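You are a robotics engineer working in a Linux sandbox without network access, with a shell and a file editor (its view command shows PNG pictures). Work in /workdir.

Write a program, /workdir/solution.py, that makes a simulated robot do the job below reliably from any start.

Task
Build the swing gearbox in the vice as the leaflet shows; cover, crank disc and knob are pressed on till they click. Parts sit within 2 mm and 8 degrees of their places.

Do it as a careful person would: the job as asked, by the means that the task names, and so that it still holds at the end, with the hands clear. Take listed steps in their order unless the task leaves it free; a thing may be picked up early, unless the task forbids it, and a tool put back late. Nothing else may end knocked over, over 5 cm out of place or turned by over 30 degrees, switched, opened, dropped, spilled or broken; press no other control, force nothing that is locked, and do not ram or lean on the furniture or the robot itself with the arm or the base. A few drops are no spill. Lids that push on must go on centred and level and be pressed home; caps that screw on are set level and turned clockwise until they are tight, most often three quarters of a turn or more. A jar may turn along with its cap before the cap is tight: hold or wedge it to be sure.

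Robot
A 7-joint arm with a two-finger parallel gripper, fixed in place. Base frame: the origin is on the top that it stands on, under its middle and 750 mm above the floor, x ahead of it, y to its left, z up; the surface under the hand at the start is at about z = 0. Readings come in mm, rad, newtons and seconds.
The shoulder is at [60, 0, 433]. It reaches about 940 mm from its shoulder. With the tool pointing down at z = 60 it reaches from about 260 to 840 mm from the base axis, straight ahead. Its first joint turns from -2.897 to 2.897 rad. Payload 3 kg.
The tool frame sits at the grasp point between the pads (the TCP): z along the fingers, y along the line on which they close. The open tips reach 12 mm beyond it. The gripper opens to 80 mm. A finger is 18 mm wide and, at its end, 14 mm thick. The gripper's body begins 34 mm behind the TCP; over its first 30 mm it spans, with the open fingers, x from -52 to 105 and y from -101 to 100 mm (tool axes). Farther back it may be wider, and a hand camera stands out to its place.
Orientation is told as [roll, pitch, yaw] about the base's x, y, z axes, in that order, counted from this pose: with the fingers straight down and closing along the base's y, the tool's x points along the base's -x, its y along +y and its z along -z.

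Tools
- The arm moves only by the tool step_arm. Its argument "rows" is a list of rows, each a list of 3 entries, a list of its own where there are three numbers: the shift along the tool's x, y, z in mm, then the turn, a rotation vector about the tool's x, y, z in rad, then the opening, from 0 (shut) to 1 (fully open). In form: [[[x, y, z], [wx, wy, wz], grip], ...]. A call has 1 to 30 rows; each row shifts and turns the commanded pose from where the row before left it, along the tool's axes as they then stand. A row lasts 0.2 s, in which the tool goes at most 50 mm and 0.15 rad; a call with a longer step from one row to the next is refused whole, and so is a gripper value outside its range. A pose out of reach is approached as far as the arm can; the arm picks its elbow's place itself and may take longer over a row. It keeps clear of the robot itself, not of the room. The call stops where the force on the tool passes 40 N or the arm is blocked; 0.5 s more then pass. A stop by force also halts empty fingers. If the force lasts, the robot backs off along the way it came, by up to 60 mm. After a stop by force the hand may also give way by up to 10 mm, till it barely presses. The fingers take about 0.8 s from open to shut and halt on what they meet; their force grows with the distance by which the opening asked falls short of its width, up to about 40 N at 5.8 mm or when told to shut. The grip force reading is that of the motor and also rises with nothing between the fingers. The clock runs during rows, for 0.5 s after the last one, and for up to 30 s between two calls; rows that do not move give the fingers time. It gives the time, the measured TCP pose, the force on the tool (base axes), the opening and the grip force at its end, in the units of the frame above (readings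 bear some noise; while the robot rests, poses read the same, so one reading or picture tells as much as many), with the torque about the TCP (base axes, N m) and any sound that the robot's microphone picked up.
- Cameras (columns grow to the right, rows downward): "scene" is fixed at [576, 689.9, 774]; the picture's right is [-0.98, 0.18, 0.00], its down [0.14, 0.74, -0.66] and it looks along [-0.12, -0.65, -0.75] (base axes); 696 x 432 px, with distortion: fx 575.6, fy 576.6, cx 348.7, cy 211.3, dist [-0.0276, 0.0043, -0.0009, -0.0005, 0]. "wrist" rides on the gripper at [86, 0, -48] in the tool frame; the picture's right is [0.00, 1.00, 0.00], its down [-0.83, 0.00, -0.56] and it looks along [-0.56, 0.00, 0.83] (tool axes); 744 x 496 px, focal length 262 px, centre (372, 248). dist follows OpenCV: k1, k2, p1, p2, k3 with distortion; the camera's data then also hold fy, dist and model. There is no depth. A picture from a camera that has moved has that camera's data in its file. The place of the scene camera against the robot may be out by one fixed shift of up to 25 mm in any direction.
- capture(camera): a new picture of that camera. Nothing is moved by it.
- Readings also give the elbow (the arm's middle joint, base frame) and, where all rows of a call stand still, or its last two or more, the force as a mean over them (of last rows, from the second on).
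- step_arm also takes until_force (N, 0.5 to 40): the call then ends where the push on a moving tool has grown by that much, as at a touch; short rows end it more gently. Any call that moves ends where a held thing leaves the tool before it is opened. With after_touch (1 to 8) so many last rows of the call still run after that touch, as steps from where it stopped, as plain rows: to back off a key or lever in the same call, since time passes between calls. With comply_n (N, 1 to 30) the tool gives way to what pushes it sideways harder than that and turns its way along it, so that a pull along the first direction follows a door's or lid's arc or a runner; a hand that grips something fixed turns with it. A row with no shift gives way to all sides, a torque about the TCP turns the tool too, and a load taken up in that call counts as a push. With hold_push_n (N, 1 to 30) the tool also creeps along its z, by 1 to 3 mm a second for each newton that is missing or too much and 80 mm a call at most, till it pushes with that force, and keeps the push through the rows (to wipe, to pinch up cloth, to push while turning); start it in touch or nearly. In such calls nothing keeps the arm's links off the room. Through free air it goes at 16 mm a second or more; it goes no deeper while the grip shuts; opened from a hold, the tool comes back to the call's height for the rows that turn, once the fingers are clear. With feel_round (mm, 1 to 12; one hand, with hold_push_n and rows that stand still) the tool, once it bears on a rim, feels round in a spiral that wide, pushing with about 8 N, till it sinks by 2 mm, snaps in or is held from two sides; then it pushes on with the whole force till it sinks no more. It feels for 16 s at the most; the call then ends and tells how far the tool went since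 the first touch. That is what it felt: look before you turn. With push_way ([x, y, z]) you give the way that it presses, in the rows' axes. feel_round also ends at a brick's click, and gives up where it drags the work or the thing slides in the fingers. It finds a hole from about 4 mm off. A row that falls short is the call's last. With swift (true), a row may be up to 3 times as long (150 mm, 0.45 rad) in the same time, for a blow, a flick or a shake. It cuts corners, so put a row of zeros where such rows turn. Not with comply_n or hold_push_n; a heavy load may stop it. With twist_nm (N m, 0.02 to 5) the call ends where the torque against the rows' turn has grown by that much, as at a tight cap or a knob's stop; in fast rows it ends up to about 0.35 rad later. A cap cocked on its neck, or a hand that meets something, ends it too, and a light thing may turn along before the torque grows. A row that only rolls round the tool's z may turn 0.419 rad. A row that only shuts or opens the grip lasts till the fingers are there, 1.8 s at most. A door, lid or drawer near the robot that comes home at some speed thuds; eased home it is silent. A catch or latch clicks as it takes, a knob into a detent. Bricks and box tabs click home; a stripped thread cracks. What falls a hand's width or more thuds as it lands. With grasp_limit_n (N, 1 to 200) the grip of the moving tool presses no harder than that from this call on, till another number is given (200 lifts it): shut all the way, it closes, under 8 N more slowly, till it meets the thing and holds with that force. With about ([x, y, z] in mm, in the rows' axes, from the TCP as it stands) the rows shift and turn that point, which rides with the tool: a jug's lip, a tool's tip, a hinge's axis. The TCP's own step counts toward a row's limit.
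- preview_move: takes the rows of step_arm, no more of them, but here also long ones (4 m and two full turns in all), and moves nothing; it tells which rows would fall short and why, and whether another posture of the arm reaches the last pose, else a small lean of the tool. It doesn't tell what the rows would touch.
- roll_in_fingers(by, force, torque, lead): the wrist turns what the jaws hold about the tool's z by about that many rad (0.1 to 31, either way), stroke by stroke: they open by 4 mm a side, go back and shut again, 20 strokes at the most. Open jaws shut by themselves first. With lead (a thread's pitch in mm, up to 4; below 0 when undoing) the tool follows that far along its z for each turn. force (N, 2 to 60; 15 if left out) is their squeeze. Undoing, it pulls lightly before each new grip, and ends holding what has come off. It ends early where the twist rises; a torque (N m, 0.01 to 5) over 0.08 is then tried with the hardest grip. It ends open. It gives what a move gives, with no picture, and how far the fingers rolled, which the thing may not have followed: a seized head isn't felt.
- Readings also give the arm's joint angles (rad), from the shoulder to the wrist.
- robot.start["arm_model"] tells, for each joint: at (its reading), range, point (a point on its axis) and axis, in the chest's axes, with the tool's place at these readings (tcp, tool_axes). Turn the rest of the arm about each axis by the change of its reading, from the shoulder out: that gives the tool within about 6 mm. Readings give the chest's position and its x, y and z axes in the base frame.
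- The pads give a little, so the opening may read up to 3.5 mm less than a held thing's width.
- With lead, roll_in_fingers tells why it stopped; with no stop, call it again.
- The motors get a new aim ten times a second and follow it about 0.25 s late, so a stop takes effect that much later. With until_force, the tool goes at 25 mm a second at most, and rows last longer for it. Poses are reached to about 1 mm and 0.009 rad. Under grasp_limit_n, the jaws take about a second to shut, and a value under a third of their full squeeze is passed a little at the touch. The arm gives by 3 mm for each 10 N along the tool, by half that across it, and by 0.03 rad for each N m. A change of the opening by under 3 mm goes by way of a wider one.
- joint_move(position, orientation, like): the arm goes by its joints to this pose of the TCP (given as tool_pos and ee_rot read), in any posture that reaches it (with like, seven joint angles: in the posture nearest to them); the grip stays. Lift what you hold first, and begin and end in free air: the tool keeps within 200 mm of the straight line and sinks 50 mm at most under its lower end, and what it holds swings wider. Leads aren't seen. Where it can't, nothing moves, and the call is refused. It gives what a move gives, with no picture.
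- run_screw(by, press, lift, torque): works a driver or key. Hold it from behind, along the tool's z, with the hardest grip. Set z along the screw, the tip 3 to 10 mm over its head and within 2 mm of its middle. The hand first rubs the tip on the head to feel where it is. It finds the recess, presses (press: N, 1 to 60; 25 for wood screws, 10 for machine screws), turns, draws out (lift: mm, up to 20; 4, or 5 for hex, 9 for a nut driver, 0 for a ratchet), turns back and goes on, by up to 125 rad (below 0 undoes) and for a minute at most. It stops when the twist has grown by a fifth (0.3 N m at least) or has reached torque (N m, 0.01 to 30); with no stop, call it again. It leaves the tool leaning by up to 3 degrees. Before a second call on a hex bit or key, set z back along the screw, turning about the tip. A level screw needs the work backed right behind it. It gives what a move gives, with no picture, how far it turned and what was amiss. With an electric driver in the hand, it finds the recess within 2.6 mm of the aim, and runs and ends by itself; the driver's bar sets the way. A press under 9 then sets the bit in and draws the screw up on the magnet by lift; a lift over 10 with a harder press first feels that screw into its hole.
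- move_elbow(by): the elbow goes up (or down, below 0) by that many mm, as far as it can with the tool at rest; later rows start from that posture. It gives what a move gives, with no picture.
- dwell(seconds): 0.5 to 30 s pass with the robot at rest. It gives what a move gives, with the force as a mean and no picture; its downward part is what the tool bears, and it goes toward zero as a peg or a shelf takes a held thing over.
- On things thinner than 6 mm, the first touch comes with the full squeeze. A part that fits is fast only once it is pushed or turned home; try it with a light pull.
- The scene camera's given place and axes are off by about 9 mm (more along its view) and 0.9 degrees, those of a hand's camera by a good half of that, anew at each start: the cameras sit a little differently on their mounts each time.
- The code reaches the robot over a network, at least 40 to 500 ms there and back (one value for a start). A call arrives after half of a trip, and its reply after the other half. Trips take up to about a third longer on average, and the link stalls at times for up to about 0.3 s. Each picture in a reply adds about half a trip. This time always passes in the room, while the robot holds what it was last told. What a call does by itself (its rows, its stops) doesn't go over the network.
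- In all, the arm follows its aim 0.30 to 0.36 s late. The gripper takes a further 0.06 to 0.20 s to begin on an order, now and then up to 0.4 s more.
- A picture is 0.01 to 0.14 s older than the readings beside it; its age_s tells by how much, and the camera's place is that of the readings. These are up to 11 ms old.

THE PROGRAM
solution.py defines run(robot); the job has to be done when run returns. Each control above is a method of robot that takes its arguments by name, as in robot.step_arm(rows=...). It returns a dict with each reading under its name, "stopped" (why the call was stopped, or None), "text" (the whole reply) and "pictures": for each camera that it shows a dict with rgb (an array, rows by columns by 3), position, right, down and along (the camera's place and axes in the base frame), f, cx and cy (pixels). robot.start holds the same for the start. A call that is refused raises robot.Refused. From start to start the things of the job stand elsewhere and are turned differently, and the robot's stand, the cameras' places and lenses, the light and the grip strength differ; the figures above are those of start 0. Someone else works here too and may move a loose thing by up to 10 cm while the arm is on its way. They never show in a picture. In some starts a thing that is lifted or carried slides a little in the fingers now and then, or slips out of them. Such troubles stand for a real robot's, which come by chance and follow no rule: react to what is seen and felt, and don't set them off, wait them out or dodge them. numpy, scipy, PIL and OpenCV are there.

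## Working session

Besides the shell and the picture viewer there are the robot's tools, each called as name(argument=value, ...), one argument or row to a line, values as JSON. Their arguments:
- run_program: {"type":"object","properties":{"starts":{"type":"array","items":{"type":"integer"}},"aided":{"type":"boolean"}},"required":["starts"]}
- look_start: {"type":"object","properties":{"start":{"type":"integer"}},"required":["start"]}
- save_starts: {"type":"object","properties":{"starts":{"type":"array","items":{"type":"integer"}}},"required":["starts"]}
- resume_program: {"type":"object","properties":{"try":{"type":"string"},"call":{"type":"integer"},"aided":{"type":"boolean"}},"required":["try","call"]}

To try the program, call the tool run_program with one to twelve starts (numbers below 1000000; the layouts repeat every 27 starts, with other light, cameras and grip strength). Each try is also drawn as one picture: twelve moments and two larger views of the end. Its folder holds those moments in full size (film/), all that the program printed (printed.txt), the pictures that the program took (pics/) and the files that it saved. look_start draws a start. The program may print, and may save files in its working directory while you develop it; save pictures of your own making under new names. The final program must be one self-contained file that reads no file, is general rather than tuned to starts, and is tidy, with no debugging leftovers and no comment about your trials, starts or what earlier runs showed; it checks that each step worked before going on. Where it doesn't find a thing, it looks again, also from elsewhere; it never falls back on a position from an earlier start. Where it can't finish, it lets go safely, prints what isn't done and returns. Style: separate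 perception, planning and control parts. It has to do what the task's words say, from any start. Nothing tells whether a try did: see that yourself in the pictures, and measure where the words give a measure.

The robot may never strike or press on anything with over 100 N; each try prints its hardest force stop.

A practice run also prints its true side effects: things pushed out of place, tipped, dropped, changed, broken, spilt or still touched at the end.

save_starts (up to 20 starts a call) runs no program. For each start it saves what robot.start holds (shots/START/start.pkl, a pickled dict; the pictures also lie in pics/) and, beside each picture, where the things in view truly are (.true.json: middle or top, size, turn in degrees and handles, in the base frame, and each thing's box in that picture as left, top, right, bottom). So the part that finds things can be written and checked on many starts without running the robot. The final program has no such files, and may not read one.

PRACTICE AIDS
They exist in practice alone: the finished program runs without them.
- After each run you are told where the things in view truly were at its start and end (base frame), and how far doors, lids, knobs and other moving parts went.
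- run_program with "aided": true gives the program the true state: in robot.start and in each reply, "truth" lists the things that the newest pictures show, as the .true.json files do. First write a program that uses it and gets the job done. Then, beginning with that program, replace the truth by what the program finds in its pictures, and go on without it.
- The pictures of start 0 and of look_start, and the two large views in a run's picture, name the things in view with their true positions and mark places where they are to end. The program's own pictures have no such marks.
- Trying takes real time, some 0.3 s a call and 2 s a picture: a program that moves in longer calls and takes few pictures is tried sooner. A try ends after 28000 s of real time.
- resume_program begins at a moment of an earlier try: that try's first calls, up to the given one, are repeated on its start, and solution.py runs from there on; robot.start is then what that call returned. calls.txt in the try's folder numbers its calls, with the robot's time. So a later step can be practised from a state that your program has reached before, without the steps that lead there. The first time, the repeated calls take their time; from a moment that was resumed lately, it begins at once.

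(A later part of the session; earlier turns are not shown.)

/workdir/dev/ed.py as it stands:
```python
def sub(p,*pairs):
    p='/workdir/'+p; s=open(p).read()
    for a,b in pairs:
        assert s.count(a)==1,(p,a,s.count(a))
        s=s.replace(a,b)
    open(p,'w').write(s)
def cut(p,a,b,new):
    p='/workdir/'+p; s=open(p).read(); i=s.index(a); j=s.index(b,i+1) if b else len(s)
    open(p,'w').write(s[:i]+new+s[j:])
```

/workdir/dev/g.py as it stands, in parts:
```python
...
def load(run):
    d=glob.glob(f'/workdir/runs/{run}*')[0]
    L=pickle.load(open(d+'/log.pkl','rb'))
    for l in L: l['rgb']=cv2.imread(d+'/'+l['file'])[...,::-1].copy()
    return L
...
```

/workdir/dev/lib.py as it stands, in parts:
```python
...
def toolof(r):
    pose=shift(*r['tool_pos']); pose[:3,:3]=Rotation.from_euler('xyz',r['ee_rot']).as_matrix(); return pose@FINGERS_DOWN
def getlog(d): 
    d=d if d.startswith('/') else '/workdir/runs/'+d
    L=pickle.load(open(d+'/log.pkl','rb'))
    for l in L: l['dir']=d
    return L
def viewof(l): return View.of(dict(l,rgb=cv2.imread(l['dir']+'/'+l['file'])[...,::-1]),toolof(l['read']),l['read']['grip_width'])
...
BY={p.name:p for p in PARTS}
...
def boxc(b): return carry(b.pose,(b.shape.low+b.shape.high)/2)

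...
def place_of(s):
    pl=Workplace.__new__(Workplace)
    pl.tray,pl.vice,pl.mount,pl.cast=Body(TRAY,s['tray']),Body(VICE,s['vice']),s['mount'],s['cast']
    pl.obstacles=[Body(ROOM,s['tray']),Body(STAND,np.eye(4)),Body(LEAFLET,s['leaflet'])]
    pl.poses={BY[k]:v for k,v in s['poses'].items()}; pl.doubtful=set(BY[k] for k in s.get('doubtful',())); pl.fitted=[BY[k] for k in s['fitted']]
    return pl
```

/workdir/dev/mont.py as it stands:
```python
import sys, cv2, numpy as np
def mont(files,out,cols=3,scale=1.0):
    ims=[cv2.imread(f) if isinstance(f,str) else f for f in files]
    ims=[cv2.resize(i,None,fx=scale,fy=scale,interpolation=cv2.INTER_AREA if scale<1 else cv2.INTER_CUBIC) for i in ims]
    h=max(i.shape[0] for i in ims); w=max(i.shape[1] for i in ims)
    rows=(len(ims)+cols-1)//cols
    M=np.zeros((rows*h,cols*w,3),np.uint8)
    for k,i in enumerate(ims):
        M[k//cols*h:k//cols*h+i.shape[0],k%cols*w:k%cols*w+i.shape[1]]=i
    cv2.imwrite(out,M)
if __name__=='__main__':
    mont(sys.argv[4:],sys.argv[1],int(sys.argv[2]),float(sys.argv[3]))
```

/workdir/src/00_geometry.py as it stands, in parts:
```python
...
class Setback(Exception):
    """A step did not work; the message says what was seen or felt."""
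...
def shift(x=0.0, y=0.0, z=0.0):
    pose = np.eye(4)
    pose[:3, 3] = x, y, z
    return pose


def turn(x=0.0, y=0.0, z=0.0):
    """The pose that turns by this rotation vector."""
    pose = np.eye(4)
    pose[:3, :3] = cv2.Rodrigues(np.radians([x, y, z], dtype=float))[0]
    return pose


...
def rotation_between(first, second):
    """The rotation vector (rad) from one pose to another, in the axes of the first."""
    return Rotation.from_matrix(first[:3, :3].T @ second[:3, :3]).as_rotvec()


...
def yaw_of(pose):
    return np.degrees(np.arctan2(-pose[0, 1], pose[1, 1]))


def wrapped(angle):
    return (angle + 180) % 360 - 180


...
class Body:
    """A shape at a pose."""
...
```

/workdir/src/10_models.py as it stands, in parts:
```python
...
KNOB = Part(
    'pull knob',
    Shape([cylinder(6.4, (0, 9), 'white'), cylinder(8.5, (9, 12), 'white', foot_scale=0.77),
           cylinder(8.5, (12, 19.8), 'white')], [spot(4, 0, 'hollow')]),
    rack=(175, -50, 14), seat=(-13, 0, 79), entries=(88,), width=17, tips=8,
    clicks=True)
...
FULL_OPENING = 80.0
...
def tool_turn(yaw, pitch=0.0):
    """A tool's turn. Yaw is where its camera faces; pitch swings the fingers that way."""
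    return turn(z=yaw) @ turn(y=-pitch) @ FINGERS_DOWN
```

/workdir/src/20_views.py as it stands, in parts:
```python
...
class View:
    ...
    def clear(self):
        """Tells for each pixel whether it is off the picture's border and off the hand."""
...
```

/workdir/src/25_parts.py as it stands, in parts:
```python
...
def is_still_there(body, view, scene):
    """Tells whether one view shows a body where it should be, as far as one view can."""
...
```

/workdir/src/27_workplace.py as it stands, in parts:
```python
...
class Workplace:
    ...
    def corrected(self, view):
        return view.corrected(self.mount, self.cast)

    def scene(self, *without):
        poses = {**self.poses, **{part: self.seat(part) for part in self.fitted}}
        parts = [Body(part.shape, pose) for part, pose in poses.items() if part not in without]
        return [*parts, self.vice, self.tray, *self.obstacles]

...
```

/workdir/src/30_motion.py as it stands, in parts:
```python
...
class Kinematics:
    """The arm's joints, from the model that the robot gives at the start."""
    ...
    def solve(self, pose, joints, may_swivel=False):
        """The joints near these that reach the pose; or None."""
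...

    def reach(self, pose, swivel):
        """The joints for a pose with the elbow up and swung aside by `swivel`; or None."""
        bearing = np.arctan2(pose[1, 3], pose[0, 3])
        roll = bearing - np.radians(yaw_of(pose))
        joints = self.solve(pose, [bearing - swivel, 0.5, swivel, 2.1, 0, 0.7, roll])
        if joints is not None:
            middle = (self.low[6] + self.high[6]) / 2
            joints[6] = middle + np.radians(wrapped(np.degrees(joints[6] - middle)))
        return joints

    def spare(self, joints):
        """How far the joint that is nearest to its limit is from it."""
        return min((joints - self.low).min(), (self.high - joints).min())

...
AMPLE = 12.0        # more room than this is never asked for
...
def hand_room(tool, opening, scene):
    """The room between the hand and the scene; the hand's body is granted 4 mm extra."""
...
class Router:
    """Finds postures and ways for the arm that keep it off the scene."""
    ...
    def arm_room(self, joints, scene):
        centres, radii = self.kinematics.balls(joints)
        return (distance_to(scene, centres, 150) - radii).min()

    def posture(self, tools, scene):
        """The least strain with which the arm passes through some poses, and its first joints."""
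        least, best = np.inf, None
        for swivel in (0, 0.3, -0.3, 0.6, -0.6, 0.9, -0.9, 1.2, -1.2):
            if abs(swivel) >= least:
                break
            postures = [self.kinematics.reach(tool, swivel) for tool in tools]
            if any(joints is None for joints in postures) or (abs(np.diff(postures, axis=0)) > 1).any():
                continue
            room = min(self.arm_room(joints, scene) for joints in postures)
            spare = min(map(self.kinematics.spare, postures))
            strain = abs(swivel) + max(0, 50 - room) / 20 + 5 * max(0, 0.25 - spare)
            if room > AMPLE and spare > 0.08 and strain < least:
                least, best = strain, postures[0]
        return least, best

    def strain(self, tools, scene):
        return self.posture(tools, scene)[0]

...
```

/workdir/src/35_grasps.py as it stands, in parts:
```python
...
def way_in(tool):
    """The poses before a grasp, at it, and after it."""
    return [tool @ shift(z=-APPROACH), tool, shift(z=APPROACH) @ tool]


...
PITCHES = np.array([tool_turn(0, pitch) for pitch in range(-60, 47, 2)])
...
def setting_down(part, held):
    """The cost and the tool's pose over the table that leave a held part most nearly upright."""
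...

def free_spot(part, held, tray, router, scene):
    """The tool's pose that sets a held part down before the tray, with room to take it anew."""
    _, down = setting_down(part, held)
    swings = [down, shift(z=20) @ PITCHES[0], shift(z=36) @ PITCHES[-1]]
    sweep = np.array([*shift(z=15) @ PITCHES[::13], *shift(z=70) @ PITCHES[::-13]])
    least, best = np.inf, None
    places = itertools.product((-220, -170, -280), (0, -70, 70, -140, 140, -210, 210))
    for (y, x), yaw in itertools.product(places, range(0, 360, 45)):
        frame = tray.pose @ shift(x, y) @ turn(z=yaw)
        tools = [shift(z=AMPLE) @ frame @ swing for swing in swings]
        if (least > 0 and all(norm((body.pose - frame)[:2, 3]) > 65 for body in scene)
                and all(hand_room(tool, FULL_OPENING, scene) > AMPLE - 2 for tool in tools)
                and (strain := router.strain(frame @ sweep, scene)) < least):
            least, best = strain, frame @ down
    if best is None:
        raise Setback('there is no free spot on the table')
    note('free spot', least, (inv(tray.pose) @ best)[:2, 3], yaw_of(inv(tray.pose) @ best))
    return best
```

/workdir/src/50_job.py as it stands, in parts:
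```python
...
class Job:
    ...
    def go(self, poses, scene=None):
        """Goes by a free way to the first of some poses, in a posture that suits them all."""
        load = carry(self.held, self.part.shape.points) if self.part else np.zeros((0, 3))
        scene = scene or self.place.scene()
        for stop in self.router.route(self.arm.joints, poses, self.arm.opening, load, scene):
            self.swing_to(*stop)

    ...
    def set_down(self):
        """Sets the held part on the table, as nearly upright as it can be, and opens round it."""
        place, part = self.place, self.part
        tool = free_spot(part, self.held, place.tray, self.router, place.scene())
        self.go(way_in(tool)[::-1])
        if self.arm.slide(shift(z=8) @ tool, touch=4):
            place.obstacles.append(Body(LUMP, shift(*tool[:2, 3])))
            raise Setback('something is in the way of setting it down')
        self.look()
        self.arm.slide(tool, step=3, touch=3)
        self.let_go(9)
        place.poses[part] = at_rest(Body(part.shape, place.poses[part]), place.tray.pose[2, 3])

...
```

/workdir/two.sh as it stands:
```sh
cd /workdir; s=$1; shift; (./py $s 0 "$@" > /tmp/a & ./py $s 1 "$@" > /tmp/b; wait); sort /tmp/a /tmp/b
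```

```bash
cd /workdir && cat dev/lib.py && cat > dev/t_spot.py <<'E'
import lib
from lib import *
runs=sorted(os.path.basename(d) for a in sys.argv[1:] for d in glob.glob('/workdir/runs/'+a+'*'))
for d in runs[:4]:
    L=getlog(d); S=[l for l in L if l['tag']=='get_bearings/survey']; l=[l for l in L if l['state']][0]; pl=place_of(l['state'])
    K=Kinematics(pickle.load(open(l['dir']+'/start.pkl','rb'))); R=Router(K,pl.tray)
    print(d, K.low, K.high, pl.tray.pose[:3,3], yaw_of(pl.tray.pose))
    sweep = np.array([*shift(z=15) @ PITCHES[::13], *shift(z=70) @ PITCHES[::-13]])
    for yaw in range(0,360,45):
        frame=pl.tray.pose@shift(0,-220)@turn(z=yaw)
        P=[K.reach(t,0) for t in frame@sweep]
        if any(p is None for p in P): print(yaw,'none',[p is None for p in P]); continue
        print(yaw,'diff',abs(np.diff(P,axis=0)).max(0),'spare',np.array([K.spare(p) for p in P]),'room %.0f'%min(R.arm_room(p,pl.scene()) for p in P))
E
./py t_spot.py 031
```

```text
import sys,pickle,json,glob,time,os; sys.path.insert(0,'/workdir/dev')
src=''.join(open(f).read() for f in sorted(glob.glob('/workdir/src/*.py')))
open(f'/tmp/sol_{os.getpid()}.py','w').write(src); exec(compile(src,f'/tmp/sol_{os.getpid()}.py','exec'))
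from mont import mont
np.set_printoptions(precision=2,suppress=True,linewidth=200)
def shot(n): return pickle.load(open(f'/workdir/shots/{n}/start.pkl','rb'))
def things(n): return {t['name']:t for c in('scene','wrist') for t in json.load(open(f'/workdir/shots/{n%27}/pics/000_{c}.true.json'))['things']}
def truth_tray(n):
    t=things(n)['gearbox cover']; A=turn(z=t['yaw']); p=np.round(A[:3,:3].T@t['centre']/5)*5-[145,40,0]; return A@shift(p[0],p[1],0)
def toolof(r):
    pose=shift(*r['tool_pos']); pose[:3,:3]=Rotation.from_euler('xyz',r['ee_rot']).as_matrix(); return pose@FINGERS_DOWN
def getlog(d): 
    d=d if d.startswith('/') else '/workdir/runs/'+d
    L=pickle.load(open(d+'/log.pkl','rb'))
    for l in L: l['dir']=d
    return L
def viewof(l): return View.of(dict(l,rgb=cv2.imread(l['dir']+'/'+l['file'])[...,::-1]),toolof(l['read']),l['read']['grip_width'])
def perr(T,P):
    E=inv(T)@P; return np.r_[E[:3,3],np.degrees(np.arctan2(E[1,0],E[0,0]))]
def draw(view,bodies,centre=None,half=None,size=400,scene=(),gamma=.7,text='',reach=None):
    im=(255*((np.exp(view.image)-10).clip(0,255)/255)**gamma).astype(np.uint8)[...,::-1]
    if centre is None: s=size/744; o=np.zeros(2); dims=(size,int(496*s))
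    else:
        h=half*262/((centre-view.eye)@view.camera[:3,2]); s=size/2/h; o=np.nan_to_num(view.project(np.array(centre)))-h; dims=(size,size)
    im=cv2.warpAffine(im,np.float32([[s,0,-o[0]*s],[0,s,-o[1]*s]]),dims,flags=cv2.INTER_CUBIC)
    for b in bodies:
        P=carry(b.pose,outline(b.shape,carry(inv(b.pose),view.eye))[0]); P=P[in_sight(P,view.eye,[b,*scene])]
        for u in view.project(P):
            if np.isfinite(u).all(): cv2.circle(im,tuple(((u-o)*s*4).astype(int).tolist()),4,(0,0,255),-1,cv2.LINE_AA,2)
        if reach:
            for u in match_edges(view,b,scene,reach).pixels: cv2.circle(im,tuple(((u-o)*s*4).astype(int).tolist()),4,(255,255,0),-1,cv2.LINE_AA,2)
    cv2.putText(im,text,(3,14),0,.5,(0,255,255),1); return im
DS=['016_start1','016_start2','016_start9']+['017_start%d'%n for n in (4,5,8,10,11,13,14,19,20,21,22,25)]
BY={p.name:p for p in PARTS}
def dataset(d):
    L=getlog(d); tp,vp,m=pickle.load(open(L[0]['dir']+'/cal.pkl','rb')); tray=Body(TRAY,tp)
    cast=colour_cast([viewof(l).corrected(m,0) for l in L if l['tag']=='survey'],tray)
    for l in L: l['v']=viewof(l).corrected(m,cast)
    scene=[Body(VICE,vp),tray]+find_obstacles([l['v'] for l in L if l['tag']=='survey'],tray)
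    rack={p:Body(p.shape,tp@shift(*p.rack)) for p in (WASHER,SHAFT,WHEEL,SPRING,COVER)}
    return L,scene,rack,cast
def boxc(b): return carry(b.pose,(b.shape.low+b.shape.high)/2)

def closeviews(L,p):
    S=[l for l in L if l['tag']==p.name]; t=S[-1]['truth'][p.name]
    S2=[l for l in S if norm(np.subtract(l['truth'][p.name]['centre'],t['centre']))<2]
    if len(S2)<2: S2=[l for l in S if l not in S2 or 0] if False else [l for l in S if norm(np.subtract(l['truth'][p.name]['centre'],t['centre']))>=2]
    return [l['v'] for l in S2],S2[-1]['truth'][p.name]
def note(*a): pass
def place_of(s):
    pl=Workplace.__new__(Workplace)
    pl.tray,pl.vice,pl.mount,pl.cast=Body(TRAY,s['tray']),Body(VICE,s['vice']),s['mount'],s['cast']
    pl.obstacles=[Body(ROOM,s['tray']),Body(STAND,np.eye(4)),Body(LEAFLET,s['leaflet'])]
    pl.poses={BY[k]:v for k,v in s['poses'].items()}; pl.doubtful=set(BY[k] for k in s.get('doubtful',())); pl.fitted=[BY[k] for k in s['fitted']]
    return pl
031_start12 [-2.86 -1.73 -2.86  0.1  -2.86 -0.58 -3.65] [2.86 1.73 2.86 3.04 2.86 3.12 2.08] [449.87 264.54   1.36] -0.0348056029483479
0 diff [0.05 0.36 0.   0.42 0.13 0.76 0.14] spare [ 0.7   0.87  0.56 -0.07 -0.76 -0.77 -0.04  0.45  0.77  0.87] room 2
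45 diff [0.24 0.22 0.   0.36 3.11 0.61 2.92] spare [0.74 0.82 0.6  0.56 0.46 0.47 0.6  0.47 0.72 0.91] room 34
90 diff [0.26 0.17 0.   0.18 2.89 0.48 2.68] spare [0.84 0.71 0.66 0.67 0.59 0.62 0.55 0.5  0.6  0.77] room 4
135 none [False, False, False, False, False, False, False, True, False, False]
180 diff [0.04 0.37 0.   0.36 0.06 0.77 0.07] spare [-1.08 -0.51  0.22  0.52  0.53  0.54  0.54  0.36 -0.4  -1.04] room -22
225 diff [0.25 0.16 0.   0.3  2.83 0.89 3.63] spare [0.56 0.48 0.04 0.41 0.37 0.34 0.3  0.21 0.53 0.44] room 47
270 diff [0.26 0.16 0.   0.13 2.82 0.49 4.19] spare [0.81 0.69 0.68 0.32 0.38 0.3  0.16 0.51 0.57 0.69] room 47
315 diff [0.26 0.2  0.   0.31 3.05 0.57 3.87] spare [0.77 0.79 0.62 0.26 0.53 0.44 0.1  0.48 0.68 0.94] room 47
031_start17 [-2.86 -1.73 -2.86  0.1  -2.86 -0.58 -3.65] [2.86 1.73 2.86 3.04 2.86 3.12 2.08] [450.03 265.56   0.79] 0.033227070274417445
0 diff [0.05 0.36 0.   0.42 0.13 0.76 0.14] spare [ 0.7   0.87  0.56 -0.07 -0.75 -0.77 -0.04  0.46  0.77  0.86] room 2
45 diff [0.24 0.22 0.   0.36 3.1  0.61 2.92] spare [0.74 0.82 0.61 0.56 0.46 0.47 0.6  0.47 0.72 0.91] room 34
90 diff [0.26 0.16 0.   0.18 2.89 0.48 2.68] spare [0.84 0.72 0.66 0.68 0.59 0.62 0.55 0.5  0.6  0.77] room 3
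135 none [False, False, False, False, False, False, False, True, False, False]
180 diff [0.04 0.37 0.   0.36 0.06 0.77 0.07] spare [-1.08 -0.51  0.22  0.52  0.53  0.54  0.54  0.36 -0.39 -1.04] room -22
225 diff [0.25 0.16 0.   0.3  2.83 0.89 3.63] spare [0.56 0.48 0.04 0.41 0.37 0.34 0.3  0.21 0.54 0.44] room 47
270 diff [0.26 0.16 0.   0.13 2.82 0.49 4.19] spare [0.81 0.69 0.68 0.32 0.38 0.3  0.16 0.52 0.58 0.69] room 47
315 diff [0.26 0.2  0.   0.31 3.04 0.57 3.87] spare [0.77 0.79 0.62 0.26 0.53 0.44 0.1  0.48 0.69 0.94] room 47
031_start19 [-2.86 -1.73 -2.86  0.1  -2.86 -0.58 -3.65] [2.86 1.73 2.86 3.04 2.86 3.12 2.08] [449.39 264.51  -0.07] 0.04908776940040073
0 diff [0.05 0.36 0.   0.42 0.13 0.76 0.14] spare [ 0.7   0.87  0.56 -0.07 -0.76 -0.77 -0.04  0.46  0.77  0.86] room 2
45 diff [0.24 0.22 0.   0.36 3.12 0.61 2.93] spare [0.74 0.82 0.61 0.56 0.46 0.47 0.6  0.47 0.72 0.91] room 34
90 diff [0.26 0.16 0.   0.18 2.9  0.48 2.69] spare [0.84 0.72 0.66 0.68 0.59 0.62 0.55 0.5  0.6  0.77] room 3
135 none [False, False, False, False, False, False, False, True, False, False]
180 diff [0.04 0.37 0.   0.36 0.06 0.77 0.07] spare [-1.08 -0.51  0.22  0.52  0.53  0.54  0.54  0.36 -0.4  -1.04] room -21
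225 diff [0.25 0.16 0.   0.3  2.82 0.89 3.64] spare [0.56 0.48 0.03 0.41 0.37 0.34 0.31 0.2  0.54 0.45] room 47
270 diff [0.26 0.16 0.   0.13 2.83 0.49 4.18] spare [0.81 0.69 0.68 0.32 0.38 0.31 0.16 0.52 0.58 0.69] room 47
315 diff [0.26 0.2  0.   0.31 3.06 0.57 3.85] spare [0.77 0.79 0.62 0.26 0.53 0.44 0.11 0.48 0.69 0.94] room 47
031_start20 [-2.86 -1.73 -2.86  0.1  -2.86 -0.58 -3.65] [2.86 1.73 2.86 3.04 2.86 3.12 2.08] [434.72  59.66   0.49] -135.01134100075694
0 diff [0.01 0.41 0.   0.33 0.02 0.84 0.02] spare [-1.32 -0.78 -0.02  0.42  0.51  0.5   0.35  0.14 -0.68 -1.31] room -114
45 diff [0.34 0.16 0.   0.24 2.57 1.2  3.79] spare [ 0.44  0.43 -0.22  0.49  0.49  0.42  0.36 -0.18  0.33  0.3 ] room 21
90 diff [0.32 0.19 0.   0.21 1.95 0.92 5.03] spare [0.66 0.52 0.24 0.52 0.55 0.44 0.38 0.2  0.39 0.52] room -2
135 none [False, False, False, False, False, False, False, True, False, False]
180 diff [0.01 0.45 0.   0.37 0.02 0.83 0.02] spare [ 0.82  0.6   0.33 -0.33 -1.02 -1.05 -0.3   0.22  0.49  0.85] room -101
225 none [False, False, False, False, False, False, False, True, False, False]
270 diff [0.32 0.18 0.   0.21 1.96 0.93 1.89] spare [0.65 0.52 0.23 0.33 0.41 0.45 0.38 0.2  0.39 0.52] room -3
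315 diff [0.33 0.16 0.   0.24 2.59 1.21 2.61] spare [0.43 0.43 0.06 0.26 0.53 0.59 0.36 0.16 0.33 0.3 ] room -91
```

```bash
cd /workdir && cat dev/ed.py && cat > /tmp/e1.py <<'E'
from ed import *
cut('/workdir/src/30_motion.py','    def reach(self, pose, swivel):','    def spare(self, joints):','''    def follow(self, poses, swivel):
        """The joints along some poses, with the elbow up and swung aside by `swivel`; or None."""
        bearing = np.degrees(np.arctan2(poses[0][1, 3], poses[0][0, 3]))
        middle = np.degrees(self.low[6] + self.high[6]) / 2
        roll = np.radians(bearing - yaw_of(poses[0]))
        joints, postures = [np.radians(bearing) - swivel, 0.5, swivel, 2.1, 0, 0.7, roll], []
        for pose in poses:
            joints = self.solve(pose, joints)
            if joints is None or postures and abs(joints - postures[-1]).max() > 1:
                return None
            if not postures:
                joints[6] = np.radians(middle + wrapped(np.degrees(joints[6]) - middle))
            postures.append(joints)
        return postures

''')
sub('/workdir/src/30_motion.py',('''            postures = [self.kinematics.reach(tool, swivel) for tool in tools]
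            if any(joints is None for joints in postures) or (abs(np.diff(postures, axis=0)) > 1).any():
''','''            postures = self.kinematics.follow(tools, swivel)
            if postures is None:
'''))
cut('/workdir/src/35_grasps.py','def free_spot(',"    if best is None:\n        raise Setback('there is no free spot",'''def free_spot(part, held, tray, router, scene):
    """Poses over a free spot before the tray, down on it, and on to take the held part anew."""
    tilt, down = setting_down(part, held)
    way = way_in(down)[:0:-1]
    if tilt > 45:
        way += sorted(shift(z=15) @ PITCHES[::13], key=lambda pose: norm(rotation_between(down, pose)))
    extremes = np.array([down, shift(z=20) @ PITCHES[0], shift(z=36) @ PITCHES[-1]])
    least, best = np.inf, None
    places = itertools.product((-220, -170, -280), (0, -70, 70, -140, 140, -210, 210))
    for (y, x), yaw in itertools.product(places, range(0, 360, 45)):
        frame = tray.pose @ shift(x, y) @ turn(z=yaw)
        if (least > 0.2 and all(norm((body.pose - frame)[:2, 3]) > 65 for body in scene)
                and all(hand_room(tool, FULL_OPENING, scene) > AMPLE - 2
                        for tool in shift(z=AMPLE) @ frame @ extremes)
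                and (strain := router.strain(frame @ way, scene)) < least):
            least, best = strain, frame @ way
''')
sub('/workdir/src/35_grasps.py',("(inv(tray.pose) @ best)[:2, 3], yaw_of(inv(tray.pose) @ best))","(inv(tray.pose) @ best[1])[:2, 3], yaw_of(inv(tray.pose) @ best[1]))"))
sub('/workdir/src/50_job.py',('''        tool = free_spot(part, self.held, place.tray, self.router, place.scene())
        self.go(way_in(tool)[::-1])
''','''        way = free_spot(part, self.held, place.tray, self.router, place.scene())
        tool = way[1]
        self.go(way)
'''))
E
./py /tmp/e1.py; grep -n "reach(" src/*.py; sed -n 40,62p src/30_motion.py
cat > dev/t_spot.py <<'E'
import lib
from lib import *
runs=sorted(os.path.basename(d) for a in sys.argv[2:] for d in glob.glob('/workdir/runs/'+a+'*'))[int(sys.argv[1])::2]
N=[]; lib.note=lambda *a: N.append(a)
for d in runs:
    L=getlog(d); l=[l for l in L if l['state']][0]; pl=place_of(l['state'])
    K=Kinematics(pickle.load(open(l['dir']+'/start.pkl','rb'))); R=Router(K,pl.tray); o=d
    for pitch in (0,-56,44,130,-130):
        N.clear(); t0=time.time(); free_spot(KNOB,inv(shift(z=14)@tool_turn(0,pitch)@shift(z=-3.5)),pl.tray,R,pl.scene())
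        o+=' | %.2f %s %.0f %.0fs'%(N[0][1],N[0][2].round(),N[0][3],time.time()-t0)
    print(o)
E
sh two.sh t_spot.py 030 031
```

```text
def sub(p,*pairs):
    p='/workdir/'+p; s=open(p).read()
    for a,b in pairs:
        assert s.count(a)==1,(p,a,s.count(a))
        s=s.replace(a,b)
    open(p,'w').write(s)
def cut(p,a,b,new):
    p='/workdir/'+p; s=open(p).read(); i=s.index(a); j=s.index(b,i+1) if b else len(s)
    open(p,'w').write(s[:i]+new+s[j:])
src/30_motion.py:43:    def reach(self, pose, swivel):
src/30_motion.py:110:            postures = [self.kinematics.reach(tool, swivel) for tool in tools]
            joints += step * min(1, 0.5 / abs(step).max())
        return None

    def reach(self, pose, swivel):
        """The joints for a pose with the elbow up and swung aside by `swivel`; or None."""
        bearing = np.arctan2(pose[1, 3], pose[0, 3])
        roll = bearing - np.radians(yaw_of(pose))
        joints = self.solve(pose, [bearing - swivel, 0.5, swivel, 2.1, 0, 0.7, roll])
        if joints is not None:
            middle = (self.low[6] + self.high[6]) / 2
            joints[6] = middle + np.radians(wrapped(np.degrees(joints[6] - middle)))
        return joints

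    def spare(self, joints):
        """How far the joint that is nearest to its limit is from it."""
        return min((joints - self.low).min(), (self.high - joints).min())

    def balls(self, joints):
        """Centres and radii of balls that enclose the elbow, the forearm and the wrist."""
        _, p, a = self.forward(joints)
        balls = [(p[2], 62), (p[3] + 55 * a[3], 72), (p[3] - 55 * a[3], 72), (p[4], 64),
                 (p[6] - 150 * a[6], 58), (p[6] - 75 * a[6], 56)]
        balls += [(p[4] - back * a[4], 62) for back in (180, 240, 300)]
030_start10 | 0.47 [ 210. -280.] 135 11s | 0.47 [ 210. -280.] 135 10s | 0.47 [ 210. -280.] 135 10s | 0.47 [ 210. -280.] 135 11s | 0.47 [ 210. -280.] 135 11s
030_start11 | 0.00 [-210. -280.] -90 9s | 0.00 [-210. -280.] -90 8s | 0.00 [-210. -280.] -90 8s | 0.00 [-210. -280.] -90 9s | 0.00 [-210. -280.] -90 9s
030_start12 | 0.77 [  70. -280.] 45 9s | 0.77 [  70. -280.] 45 9s | 0.77 [  70. -280.] 45 9s | 0.77 [  70. -280.] 45 9s | 0.77 [  70. -280.] 45 8s
030_start13 | 0.47 [ 210. -280.] 135 12s | 0.47 [ 210. -280.] 135 12s | 0.47 [ 210. -280.] 135 13s | 0.47 [ 210. -280.] 135 12s | 0.47 [ 210. -280.] 135 10s
030_start15 | 0.30 [-210. -280.] -90 5s | 0.30 [-210. -280.] -90 5s | 0.30 [-210. -280.] -90 5s | 0.30 [-210. -280.] -90 5s | 0.30 [-210. -280.] -90 5s
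030_start16 | 0.60 [ 210. -280.] 90 8s | 0.60 [ 210. -280.] 90 8s | 0.60 [ 210. -280.] 90 8s | 0.60 [ 210. -280.] 90 8s | 0.60 [ 210. -280.] 90 8s
030_start17 | 0.47 [ 210. -280.] 135 9s | 0.47 [ 210. -280.] 135 8s | 0.47 [ 210. -280.] 135 8s | 0.47 [ 210. -280.] 135 8s | 0.47 [ 210. -280.] 135 8s
030_start18 | 0.47 [ 210. -280.] 135 9s | 0.47 [ 210. -280.] 135 10s | 0.47 [ 210. -280.] 135 9s | 0.47 [ 210. -280.] 135 9s | 0.47 [ 210. -280.] 135 11s
030_start7 | 0.60 [ 210. -280.] 90 10s | 0.60 [ 210. -280.] 90 10s | 0.60 [ 210. -280.] 90 13s | 0.60 [ 210. -280.] 90 10s | 0.60 [ 210. -280.] 90 10s
030_start8 | 0.30 [-210. -280.] -90 11s | 0.30 [-210. -280.] -90 9s | 0.30 [-210. -280.] -90 9s | 0.30 [-210. -280.] -90 9s | 0.30 [-210. -280.] -90 10s
031_start12 | 0.77 [  70. -280.] 45 6s | 0.77 [  70. -280.] 45 6s | 0.77 [  70. -280.] 45 6s | 0.77 [  70. -280.] 45 7s | 0.77 [  70. -280.] 45 7s
031_start17 | 0.47 [ 210. -280.] 135 9s | 0.47 [ 210. -280.] 135 9s | 0.47 [ 210. -280.] 135 9s | 0.47 [ 210. -280.] 135 9s | 0.47 [ 210. -280.] 135 9s
031_start19 | 0.47 [ 210. -280.] 135 8s | 0.47 [ 210. -280.] 135 8s | 0.47 [ 210. -280.] 135 8s | 0.47 [ 210. -280.] 135 8s | 0.47 [ 210. -280.] 135 8s
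031_start20 | 0.77 [-140. -280.] -135 5s | 0.77 [-140. -280.] -135 5s | 0.77 [-140. -280.] -135 5s | 0.77 [-140. -280.] -135 5s | 0.77 [-140. -280.] -135 5s
031_start21 | 0.30 [-140. -280.] -90 7s | 0.30 [-140. -280.] -90 7s | 0.30 [-140. -280.] -90 7s | 0.30 [-140. -280.] -90 7s | 0.30 [-140. -280.] -90 7s
031_start22 | 0.60 [ 210. -280.] 90 8s | 0.60 [ 210. -280.] 90 8s | 0.60 [ 210. -280.] 90 8s | 0.60 [ 210. -280.] 90 8s | 0.60 [ 210. -280.] 90 8s
031_start23 | 0.61 [ 210. -280.] 90 11s | 0.61 [ 210. -280.] 90 11s | 0.61 [ 210. -280.] 90 10s | 0.61 [ 210. -280.] 90 10s | 0.61 [ 210. -280.] 90 11s
031_start24 | 0.77 [  70. -280.] 45 6s | 0.77 [  70. -280.] 45 6s | 0.77 [  70. -280.] 45 6s | 0.77 [  70. -280.] 45 6s | 0.77 [  70. -280.] 45 6s
031_start25 | 0.30 [-140. -280.] -90 6s | 0.30 [-140. -280.] -90 6s | 0.30 [-140. -280.] -90 6s | 0.30 [-140. -280.] -90 6s | 0.30 [-140. -280.] -90 6s
031_start26 | 0.60 [ 210. -280.] 90 8s | 0.60 [ 210. -280.] 90 8s | 0.60 [ 210. -280.] 90 8s | 0.60 [ 210. -280.] 90 7s | 0.60 [ 210. -280.] 90 7sTraceback (most recent call last):
  File "/tmp/e1.py", line 2, in <module>
    cut('/workdir/src/30_motion.py','    def reach(self, pose, swivel):','    def spare(self, joints):','''    def follow(self, poses, swivel):
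    ~~~^^^^^^^^^^^^^^^^^^^^^^^^^^^^^^^^^^^^^^^^^^^^^^^^^^^^^^^^^^^^^^^^^^^^^^^^^^^^^^^^^^^^^^^^^^^^^^^^^^^^^^^^^^^^^^^^^^^^^^^^^^^^^^^^^^^^^^^^
            """The joints along some poses, with the elbow up and swung aside by `swivel`; or None."""
            ^^^^^^^^^^^^^^^^^^^^^^^^^^^^^^^^^^^^^^^^^^^^^^^^^^^^^^^^^^^^^^^^^^^^^^^^^^^^^^^^^^^^^^^^^^
    ...<12 lines>...
    
    
    ''')
    ^^^^
  File "/workdir/dev/ed.py", line 8, in cut
    p='/workdir/'+p; s=open(p).read(); i=s.index(a); j=s.index(b,i+1) if b else len(s)
                       ~~~~^^^
FileNotFoundError: [Errno 2] No such file or directory: '/workdir//workdir/src/30_motion.py'
```

```bash
cd /workdir && sed -i 's#/workdir/src#src#' /tmp/e1.py && ./py /tmp/e1.py && sh two.sh t_spot.py 030 031
```

```text
030_start10 | 0.00 [  -0. -220.] -0 0s | 0.00 [  -0. -220.] -0 0s | 0.00 [  -0. -220.] 45 0s | 0.90 [ 210. -280.] 90 4s | 0.47 [ 210. -280.] 135 4s
030_start11 | 0.00 [  -0. -220.] -0 0s | 0.00 [  -0. -220.] 135 0s | 0.00 [  -0. -220.] -0 0s | 0.60 [-140. -280.] -90 3s | 0.00 [-210. -280.] -90 4s
030_start12 | 0.04 [ -70. -220.] 135 0s | 0.00 [  70. -220.] 0 0s | 0.00 [ -70. -220.] 135 0s | 0.90 [ 210. -280.] 90 3s | 0.77 [  70. -280.] 45 3s
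030_start13 | 0.00 [   0. -220.] -0 0s | 0.00 [   0. -220.] -0 0s | 0.00 [   0. -220.] 45 0s | 0.90 [ 210. -280.] 90 4s | 0.47 [ 210. -280.] 135 5s
030_start15 | 0.00 [ -70. -220.] -0 0s | 0.00 [   0. -220.] 45 0s | 0.00 [   0. -220.] 45 0s | 0.60 [-210. -280.] -90 3s | 0.30 [-210. -280.] -90 3s
030_start16 | 0.00 [   0. -220.] -0 0s | 0.00 [   0. -220.] -0 0s | 0.00 [   0. -220.] 45 0s | 0.90 [ 210. -280.] 90 4s | 0.47 [ 210. -280.] 135 4s
030_start17 | 0.00 [   0. -220.] 180 0s | 0.00 [ -70. -220.] 0 0s | 0.00 [   0. -220.] 180 0s | 0.90 [ 210. -280.] 90 4s | 0.47 [ 210. -280.] 135 4s
030_start18 | 0.00 [   0. -220.] 0 0s | 0.00 [   0. -220.] -0 0s | 0.00 [   0. -220.] 45 0s | 0.90 [ 210. -280.] 90 4s | 0.47 [ 210. -280.] 135 4s
030_start7 | 0.00 [   0. -220.] 0 0s | 0.00 [   0. -220.] 0 0s | 0.00 [   0. -220.] 45 0s | 0.90 [ 210. -280.] 90 4s | 0.47 [ 140. -280.] 135 5s
030_start8 | 0.00 [   0. -220.] 0 0s | 0.00 [   0. -220.] 45 0s | 0.00 [   0. -220.] 0 0s | 0.30 [-210. -280.] -90 4s | 0.30 [-210. -280.] -90 4s
031_start12 | 0.04 [ -70. -220.] 135 0s | 0.00 [  70. -220.] -0 0s | 0.00 [ -70. -220.] 135 0s | 0.90 [ 210. -280.] 90 3s | 0.77 [  70. -280.] 45 3s
031_start17 | 0.00 [   0. -220.] 180 0s | 0.00 [ -70. -220.] 0 0s | 0.00 [   0. -220.] 180 0s | 0.90 [ 210. -280.] 90 4s | 0.47 [ 210. -280.] 135 4s
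031_start19 | 0.03 [ -70. -220.] 135 0s | 0.00 [  70. -220.] 0 0s | 0.00 [ -70. -220.] 135 0s | 0.90 [ 210. -280.] 90 3s | 0.47 [ 210. -280.] 135 4s
031_start20 | 0.00 [-140. -220.] -0 0s | 0.00 [ -70. -220.] 45 0s | 0.00 [ -70. -220.] 45 0s | 1.13 [-210. -280.] -90 2s | 0.77 [-210. -220.] -45 2s
031_start21 | 0.00 [   0. -220.] 90 0s | 0.00 [   0. -220.] 45 0s | 0.00 [   0. -220.] 45 0s | 0.60 [-140. -280.] -90 3s | 0.30 [-140. -280.] -90 3s
031_start22 | 0.00 [   0. -220.] 0 0s | 0.00 [   0. -220.] -0 0s | 0.00 [   0. -220.] 45 0s | 0.90 [ 210. -280.] 90 3s | 0.47 [ 210. -280.] 135 4s
031_start23 | 0.00 [  -0. -220.] 0 0s | 0.00 [  -0. -220.] 0 0s | 0.00 [  -0. -220.] 45 0s | 0.91 [ 210. -280.] 90 4s | 0.48 [ 140. -280.] 135 5s
031_start25 | 0.00 [   0. -220.] -0 0s | 0.00 [   0. -220.] 45 0s | 0.00 [   0. -220.] -0 0s | 0.60 [-140. -280.] -90 3s | 0.30 [-140. -280.] -90 3sTraceback (most recent call last):
  File "/workdir/dev/t_spot.py", line 9, in <module>
    N.clear(); t0=time.time(); free_spot(KNOB,inv(shift(z=14)@tool_turn(0,pitch)@shift(z=-3.5)),pl.tray,R,pl.scene())
                               ~~~~~~~~~^^^^^^^^^^^^^^^^^^^^^^^^^^^^^^^^^^^^^^^^^^^^^^^^^^^^^^^^^^^^^^^^^^^^^^^^^^^^^
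  File "/tmp/sol_6620.py", line 1366, in free_spot
    raise Setback('there is no free spot on the table')
lib.Setback: there is no free spot on the table
```

```bash
cd /workdir && grep -c "fetch/slide_clear" runs/0{29,30,31,32}_*/notes.txt | grep -v ":0"; grep -h -B1 -A3 "fetch/slide_clear" runs/0{29,30,31}_*/notes.txt | grep -v png | cut -c1-150 | head -70; grep -h "# grasp" runs/0{29,30,31}_*/notes.txt | grep False | awk '{print $3,$4,int($6/20+.5)*20}' | sort | uniq -c
```

```text
runs/029_start1/notes.txt:2
runs/029_start2/notes.txt:5
runs/029_start5/notes.txt:5
runs/030_start11/notes.txt:5
runs/030_start8/notes.txt:5
runs/031_start25/notes.txt:5
runs/032_start0/notes.txt:7
runs/032_start19/notes.txt:2
262 352s fetch/set_opening [   0.3 -220.    14.6] y45 F [ 0.  0. -0.] w 29.2 q3 -0.0 
263 353s fetch/slide_clear/slide [   0.8 -220.9   17.7] y45 F [-0. -0. -1.] w 29.2 q3 -0.0 
264 359s fetch/slide_clear/slide [ -11.6 -232.6   19.4] y45 F [ 0. -0. -0.] w 29.2 q3 0.1 
266 361s fetch/grip/slide [ -13.1 -233.6   19.6] y45 F [-0.  0. -0.] w 29.2 q3 0.1 
267 362s fetch/grip/settle/jump [ -11.6 -232.    16.6] y45 F [ 0. -0.  0.] w 29.2 q3 0.1 
--
267 387s fetch/set_opening [  -0.5 -220.3   15. ] y135 F [1. 0. 1.] w 28.8 q3 -0.0 
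268 388s fetch/slide_clear/slide [   0.3 -219.8   18. ] y135 F [ 0. -0.  1.] w 28.8 q3 -0.0 
269 390s fetch/slide_clear/go/swing_to/jump [   0.5 -218.7   95.1] y135 F [ 0. -1. -0.] w 28.8 q3 -0.0 
270 393s fetch/slide_clear/go/swing_to/swing_to/jump [  -6.  -116.4   86.3] y-57 F [-0. -0.  0.] w 28.8 q3 -0.0 
271 397s fetch/slide_clear/go/swing_to/swing_to/jump [  11.6 -232.6   95.3] y135 F [0. 0. 0.] w 28.8 q3 -0.0 
272 398s fetch/slide_clear/go/swing_to/jump [  11.6 -233.2   19.3] y135 F [ 0. -0. -0.] w 28.8 q3 -0.0 
274 400s fetch/grip/slide [  13.  -234.7   19.5] y135 F [-0. -0.  0.] w 28.8 q3 -0.0 
275 401s fetch/grip/settle/jump [  11.9 -232.6   16.3] y135 F [0. 0. 0.] w 28.8 q3 -0.0 
--
210 353s fetch/set_opening [  69.1 -220.9   21.5] y45 F [-0. -0.  0.] w 34.2 q3 0.0 
211 354s fetch/slide_clear/slide [  68.7 -220.    24.6] y45 F [ 1. -0. -0.] w 34.2 q3 0.0 
212 356s fetch/slide_clear/go/swing_to/jump [  68.6 -220.7   93.4] y45 F [-1.  0.  0.] w 34.2 q3 0.1 
213 359s fetch/slide_clear/go/swing_to/swing_to/jump [ 135.6 -274.7   88.5] y-123 F [ 0. -0.  0.] w 34.2 q3 0.1 
214 363s fetch/slide_clear/go/swing_to/swing_to/jump [  61.5 -228.5   93.5] y45 F [-1. -1.  0.] w 34.2 q3 0.1 
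215 364s fetch/slide_clear/go/swing_to/jump [  61.6 -228.3   18.6] y45 F [0. 0. 0.] w 34.2 q3 0.0 
217 366s fetch/grip/slide [  60.6 -229.    17.7] y45 F [-0.  1. -1.] w 34.2 q3 0.0 
218 367s fetch/grip/settle/jump [  61.5 -228.3   15.4] y45 F [0. 0. 0.] w 34.2 q3 0.0 
--
205 277s fetch/set_opening [  -2.3 -220.6   17.4] y135 F [ 0. -0. -1.] w 33.6 q3 -0.0 
206 278s fetch/slide_clear/slide [  -2.2 -220.3   20.9] y135 F [ 1.  0. -0.] w 33.6 q3 -0.0 
207 279s fetch/slide_clear/go/swing_to/jump [  -2.1 -221.7   94.1] y135 F [-1.  0.  0.] w 33.6 q3 -0.0 
208 283s fetch/slide_clear/go/swing_to/swing_to/jump [   2.4 -118.6   86.8] y-59 F [ 0. -1. -0.] w 33.6 q3 -0.0 
209 286s fetch/slide_clear/go/swing_to/swing_to/jump [  11.6 -234.6   94.2] y135 F [ 0. -0. -1.] w 33.6 q3 -0.0 
210 288s fetch/slide_clear/go/swing_to/jump [  11.1 -234.4   18.8] y135 F [ 0. -1.  0.] w 33.6 q3 -0.0 
212 289s fetch/grip/slide [  12.4 -236.    18.6] y135 F [-0.  1. -0.] w 33.6 q3 -0.0 
213 290s fetch/grip/settle/jump [  11.3 -234.5   15.4] y135 F [0. 0. 0.] w 33.6 q3 -0.0 
--
286 393s fetch/set_opening [  -2.8 -216.8   16.2] y44 F [ 0. -0. -0.] w 29.2 q3 0.0 
287 394s fetch/slide_clear/slide [  -2.3 -216.2   18.9] y44 F [ 1. -0. -0.] w 29.2 q3 0.0 
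288 396s fetch/slide_clear/go/swing_to/jump [  -3.5 -214.8   93.6] y44 F [ 1. -1. -0.] w 29.2 q3 0.0 
289 399s fetch/slide_clear/go/swing_to/swing_to/jump [  40.4 -273.3   88. ] y-126 F [ 0.  0. -0.] w 29.2 q3 0.1 
290 402s fetch/slide_clear/go/swing_to/swing_to/jump [ -20.9 -235.    94.1] y44 F [-0.  1.  1.] w 29.2 q3 0.1 
291 403s fetch/slide_clear/go/swing_to/jump [ -21.2 -234.3   19.7] y44 F [-1.  0.  1.] w 29.2 q3 0.0 
293 404s fetch/grip/slide [ -22.2 -236.4   19.1] y44 F [ 0. -0. -0.] w 29.2 q3 0.0 
294 405s fetch/grip/settle/jump [ -21.2 -234.2   15.8] y44 F [-1.  0.  0.] w 29.2 q3 -0.0 
--
268 348s fetch/set_opening [  -0.3 -220.9   16.2] y135 F [-0. -0.  0.] w 28.8 q3 -0.0 
269 349s fetch/slide_clear/slide [  -0.1 -220.6   18.2] y135 F [-1.  0.  0.] w 28.8 q3 -0.0 
270 350s fetch/slide_clear/go/swing_to/jump [  -1.1 -220.3   94.1] y135 F [0. 1. 0.] w 28.8 q3 -0.0 
271 354s fetch/slide_clear/go/swing_to/swing_to/jump [   4.5 -124.6   87.9] y-59 F [-0.  0. -0.] w 28.8 q3 -0.0 
272 357s fetch/slide_clear/go/swing_to/swing_to/jump [  17.7 -238.9   93.7] y136 F [0. 0. 0.] w 28.8 q3 -0.0 
273 359s fetch/slide_clear/go/swing_to/jump [  17.4 -238.6   19.3] y135 F [ 0.  0. -0.] w 28.8 q3 -0.0 
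275 360s fetch/grip/slide [  18.6 -240.    19.2] y135 F [0. 0. 0.] w 28.8 q3 -0.0 
276 360s fetch/grip/settle/jump [  17.4 -238.8   15.9] y135 F [ 0.  0. -1.] w 28.8 q3 -0.0 
      5 crank disc 0
      2 crank disc 160
      4 crank disc 20
      1 crank disc 60
      2 crank gear 0
      1 crank gear 120
      8 crank gear 20
      2 crank gear 40
      3 pull knob 0
      4 pull knob 180
```

```bash
cd /workdir && cat > dev/t_spot2.py <<'E'
import lib
from lib import *
for d in sys.argv[1:]:
    L=getlog(d); l=[l for l in L if l['state']][0]; pl=place_of(l['state'])
    K=Kinematics(pickle.load(open(l['dir']+'/start.pkl','rb'))); R=Router(K,pl.tray)
    print(d, pl.tray.pose[:3,3], yaw_of(pl.tray.pose), 'base in tray', inv(pl.tray.pose)[:3,3])
    for sgn in (1,-1):
      for yaw in range(0,360,45):
        frame=pl.tray.pose@shift(0,-220)@turn(z=yaw)
        poses=frame@shift(z=15)@PITCHES[::sgn]
        P=K.follow(poses[:1],0)
        if P is None: print(yaw,None); continue
        for p in poses[1:]:
            q=K.solve(p,P[-1],True)
            if q is None: break
            P.append(q)
        print(sgn,yaw,len(P),'from',P[0],'to',P[-1],'maxdiff %.2f'%abs(np.diff(P,axis=0)).max(),'spare %.2f'%min(K.spare(p) for p in P),'room %.0f'%min(R.arm_room(p,pl.scene()) for p in P))
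E
./py t_spot2.py 031_start26 031_start24
```

```text
031_start26 [ 505.5  -131.3     1.02] -44.885944736216764 base in tray [-450.81 -263.7    -1.02]
1 0 54 from [-0.78  1.06  0.    1.68  0.    1.45  0.  ] to [-0.78  1.21  0.    2.47  0.   -1.34  0.  ] maxdiff 0.06 spare -0.77 room -38
1 45 54 from [-0.57  1.    0.    1.84 -0.5   1.31 -0.17] to [-1.16  1.14 -0.06  2.34 -0.98 -1.02 -0.35] maxdiff 0.05 spare -0.44 room -17
1 90 54 from [-0.45  0.89  0.    2.14 -1.18  1.09 -0.12] to [-2.23  1.37  0.79  2.3  -0.76  0.48 -1.67] maxdiff 0.06 spare 0.36 room 4
1 135 54 from [-0.47  0.83  0.    2.41 -2.09  1.09  0.09] to [-0.64  1.54 -0.56  1.25 -2.12 -1.46 -0.03] maxdiff 0.14 spare -0.89 room 31
1 180 54 from [-0.78  1.39  0.    2.33  0.   -1.63 -3.14] to [-0.78  0.91  0.    1.92  0.    1.12 -3.14] maxdiff 0.06 spare -1.05 room -47
1 225 54 from [-1.09  0.83  0.    2.41  2.1   1.09 -0.1 ] to [-0.91  1.54  0.56  1.24  2.13 -1.46  0.03] maxdiff 0.13 spare -0.89 room 4
1 270 54 from [-1.11  0.89  0.    2.15  1.19  1.08  0.11] to [ 0.67  1.37 -0.79  2.3   0.76  0.49  1.67] maxdiff 0.06 spare 0.36 room -12
1 315 54 from [-0.99  1.    0.    1.84  0.51  1.31  0.17] to [-0.4   1.14  0.06  2.34  0.99 -1.01  0.35] maxdiff 0.05 spare -0.44 room -14
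-1 0 54 from [-0.78  1.21  0.    2.47  0.   -1.34  0.  ] to [-0.78  1.06  0.    1.68  0.    1.45  0.  ] maxdiff 0.06 spare -0.77 room -38
-1 45 54 from [-0.96  0.75  0.    2.41  2.19  0.81 -3.16] to [-0.79  1.79  0.54  0.79  2.1  -1.76 -3.28] maxdiff 0.15 spare -1.18 room -45
-1 90 54 from [-1.    0.79  0.    2.24  1.26  0.83 -3.  ] to [ 0.81  1.55 -0.84  2.21  0.62  0.7  -1.27] maxdiff 0.07 spare 0.18 room -30
-1 135 54 from [-0.94  0.86  0.    2.04  0.53  1.01 -2.97] to [-0.27  1.3   0.01  2.2   1.13 -1.18 -2.76] maxdiff 0.05 spare -0.61 room -40
-1 180 54 from [-0.78  0.91  0.    1.92  0.    1.12 -3.14] to [-0.78  1.39  0.    2.33  0.   -1.63 -3.14] maxdiff 0.06 spare -1.05 room -47
-1 225 54 from [-0.62  0.87  0.    2.03 -0.52  1.01 -3.31] to [-1.29  1.3  -0.01  2.21 -1.12 -1.19 -3.52] maxdiff 0.05 spare -0.61 room -19
-1 270 54 from [-0.56  0.79  0.    2.24 -1.25  0.83 -3.28] to [-2.37  1.55  0.84  2.21 -0.62  0.69 -5.01] maxdiff 0.07 spare -1.36 room 46
-1 315 54 from [-0.6   0.75  0.    2.41 -2.18  0.81 -3.13] to [-0.77  1.79 -0.55  0.8  -2.09 -1.76 -3.01] maxdiff 0.17 spare -1.18 room -21
031_start24 [449.56 264.76   0.34] 0.03466107301984815 base in tray [-449.72 -264.49   -0.34]
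1 0 54 from [0.08 1.03 0.   1.75 0.07 1.41 0.03] to [ 0.16  1.23  0.03  2.5   0.14 -1.38  0.07] maxdiff 0.06 spare -0.80 room 1
1 45 54 from [ 0.3   0.99  0.    1.86 -0.43  1.31 -0.14] to [-0.14  1.17 -0.13  2.41 -0.82 -1.17 -0.32] maxdiff 0.05 spare -0.59 room 15
1 90 54 from [ 0.44  0.89  0.    2.14 -1.08  1.1  -0.11] to [-1.41  1.38  0.75  2.36 -0.89  0.38 -1.54] maxdiff 0.07 spare 0.34 room 3
1 135 54 from [ 0.46  0.83  0.    2.41 -1.95  1.08  0.1 ] to [ 0.25  1.47 -0.55  1.41 -2.07 -1.4  -0.06] maxdiff 0.18 spare -0.83 room 32
1 180 54 from [ 0.2   1.4   0.    2.36  0.18 -1.65 -3.02] to [ 0.07  0.88  0.02  1.99  0.05  1.07 -3.1 ] maxdiff 0.06 spare -1.08 room -21
1 225 54 from [-0.2   0.83  0.    2.47  2.23  1.14 -0.15] to [ 0.05  1.47  0.41  1.27  2.35 -1.37  0.02] maxdiff 0.06 spare -0.80 room 18
1 270 54 from [-0.23  0.87  0.    2.23  1.31  1.06  0.05] to [ 1.55  1.33 -0.79  2.3   0.72  0.55  1.77] maxdiff 0.08 spare 0.30 room 8
1 315 54 from [-0.13  0.96  0.    1.93  0.59  1.25  0.16] to [ 0.47  1.15  0.12  2.32  1.12 -1.02  0.33] maxdiff 0.05 spare -0.45 room -15
-1 0 54 from [ 0.19  1.22  0.    2.5   0.14 -1.38  0.11] to [0.06 1.03 0.03 1.75 0.05 1.41 0.04] maxdiff 0.06 spare -0.80 room 1
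-1 45 54 from [-0.06  0.74  0.    2.46  2.33  0.84 -3.2 ] to [ 0.12  1.72  0.4   0.87  2.32 -1.69 -3.23] maxdiff 0.07 spare -1.12 room -35
-1 90 54 from [-0.11  0.78  0.    2.31  1.4   0.81 -3.06] to [ 1.67  1.5  -0.83  2.2   0.58  0.77 -1.19] maxdiff 0.08 spare 0.23 room -23
-1 135 54 from [-0.06  0.84  0.    2.11  0.62  0.95 -2.99] to [ 0.6   1.31  0.07  2.17  1.26 -1.19 -2.79] maxdiff 0.05 spare -0.61 room -39
-1 180 54 from [ 0.09  0.88  0.    1.99  0.07  1.08 -3.11] to [ 0.18  1.4   0.02  2.35  0.16 -1.66 -3.05] maxdiff 0.06 spare -1.08 room -21
-1 225 54 from [ 0.26  0.86  0.    2.06 -0.45  1.   -3.28] to [-0.25  1.33 -0.08  2.28 -0.94 -1.37 -3.52] maxdiff 0.05 spare -0.79 room -16
-1 270 54 from [ 0.34  0.79  0.    2.25 -1.15  0.84 -3.26] to [-1.59  1.59  0.8   2.29 -0.74  0.6  -4.92] maxdiff 0.07 spare -1.27 room 45
-1 315 54 from [ 0.32  0.75  0.    2.42 -2.06  0.82 -3.11] to [ 0.13  1.66 -0.49  1.1  -2.1  -1.65 -3.09] maxdiff 0.20 spare -1.07 room -22
```

```bash
cd /workdir && cat > /tmp/t.py <<'E'
from lib import *
for d in ['029_start1','029_start2','029_start5','030_start11','030_start8','031_start25','032_start0','032_start19']:
    L=getlog(d)
    for i,l in enumerate(L):
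        if l['tag'].endswith('fetch/look'):
            p=BY[l['part']]; t=l['truth'][p.name]; b=Body(p.shape,l['state']['poses'][p.name])
            print(d,i,p.name,'tilt',t.get('tilt'),'err in tool',(boxc(b)-t['centre'])@toolof(l['read'])[:3,:3])
            pl=place_of(l['state']); import lib; lib.note=lambda *a: print('   ',*a)
            print('   ',is_still_there(b,pl.corrected(viewof(l)),pl.scene(p)))
E
./py /tmp/t.py
```

```text
029_start1 78 pull knob tilt 93 err in tool [-2.87  2.73  1.96]
    pregrasp -1.4291139837143558 0.8324645202979521
    True
029_start2 78 pull knob tilt 93 err in tool [-2.36  3.72  1.44]
    pregrasp -1.2676837035831632 0.7947559573891645
    True
029_start5 61 crank disc tilt 90 err in tool [ 0.38  2.91 -0.87]
    pregrasp -0.45920535292409903 0.9681521400276757
    True
030_start11 61 crank disc tilt 90 err in tool [ 1.02  2.02 -1.07]
    pregrasp 2.223828780440879 1.6090404411959094
    True
030_start8 78 pull knob tilt 93 err in tool [-1.19 -1.66  0.43]
    pregrasp 3.510582331659758 0.9607852181354443
    True
031_start25 78 pull knob tilt 93 err in tool [-1.79  0.84  0.65]
    pregrasp 2.9557812015723135 0.5208994402348448
    True
032_start0 250 gearbox cover tilt 180 err in tool [  9.3   -9.67 -50.74]
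    pregrasp -2.762470691681393 0.1462164319028581
    False
032_start0 261 gearbox cover tilt 180 err in tool [ 40.13   0.48 -27.7 ]
    pregrasp -3.372308727189655 0.9417546431496318
    False
032_start0 272 gearbox cover tilt 0 err in tool [-32.35   0.64 -34.45]
    pregrasp -6.0612449465416525 1.1392544728493093
    False
032_start0 280 crank disc tilt 90 err in tool [ 1.45 -0.88 -1.12]
    pregrasp -1.0096654810359476 1.0084227668198809
    True
032_start19 304 clutch spring tilt 180 err in tool [-0.53  0.2   0.42]
    pregrasp 1.7077862552074743 0.1664175691653962
    True
```

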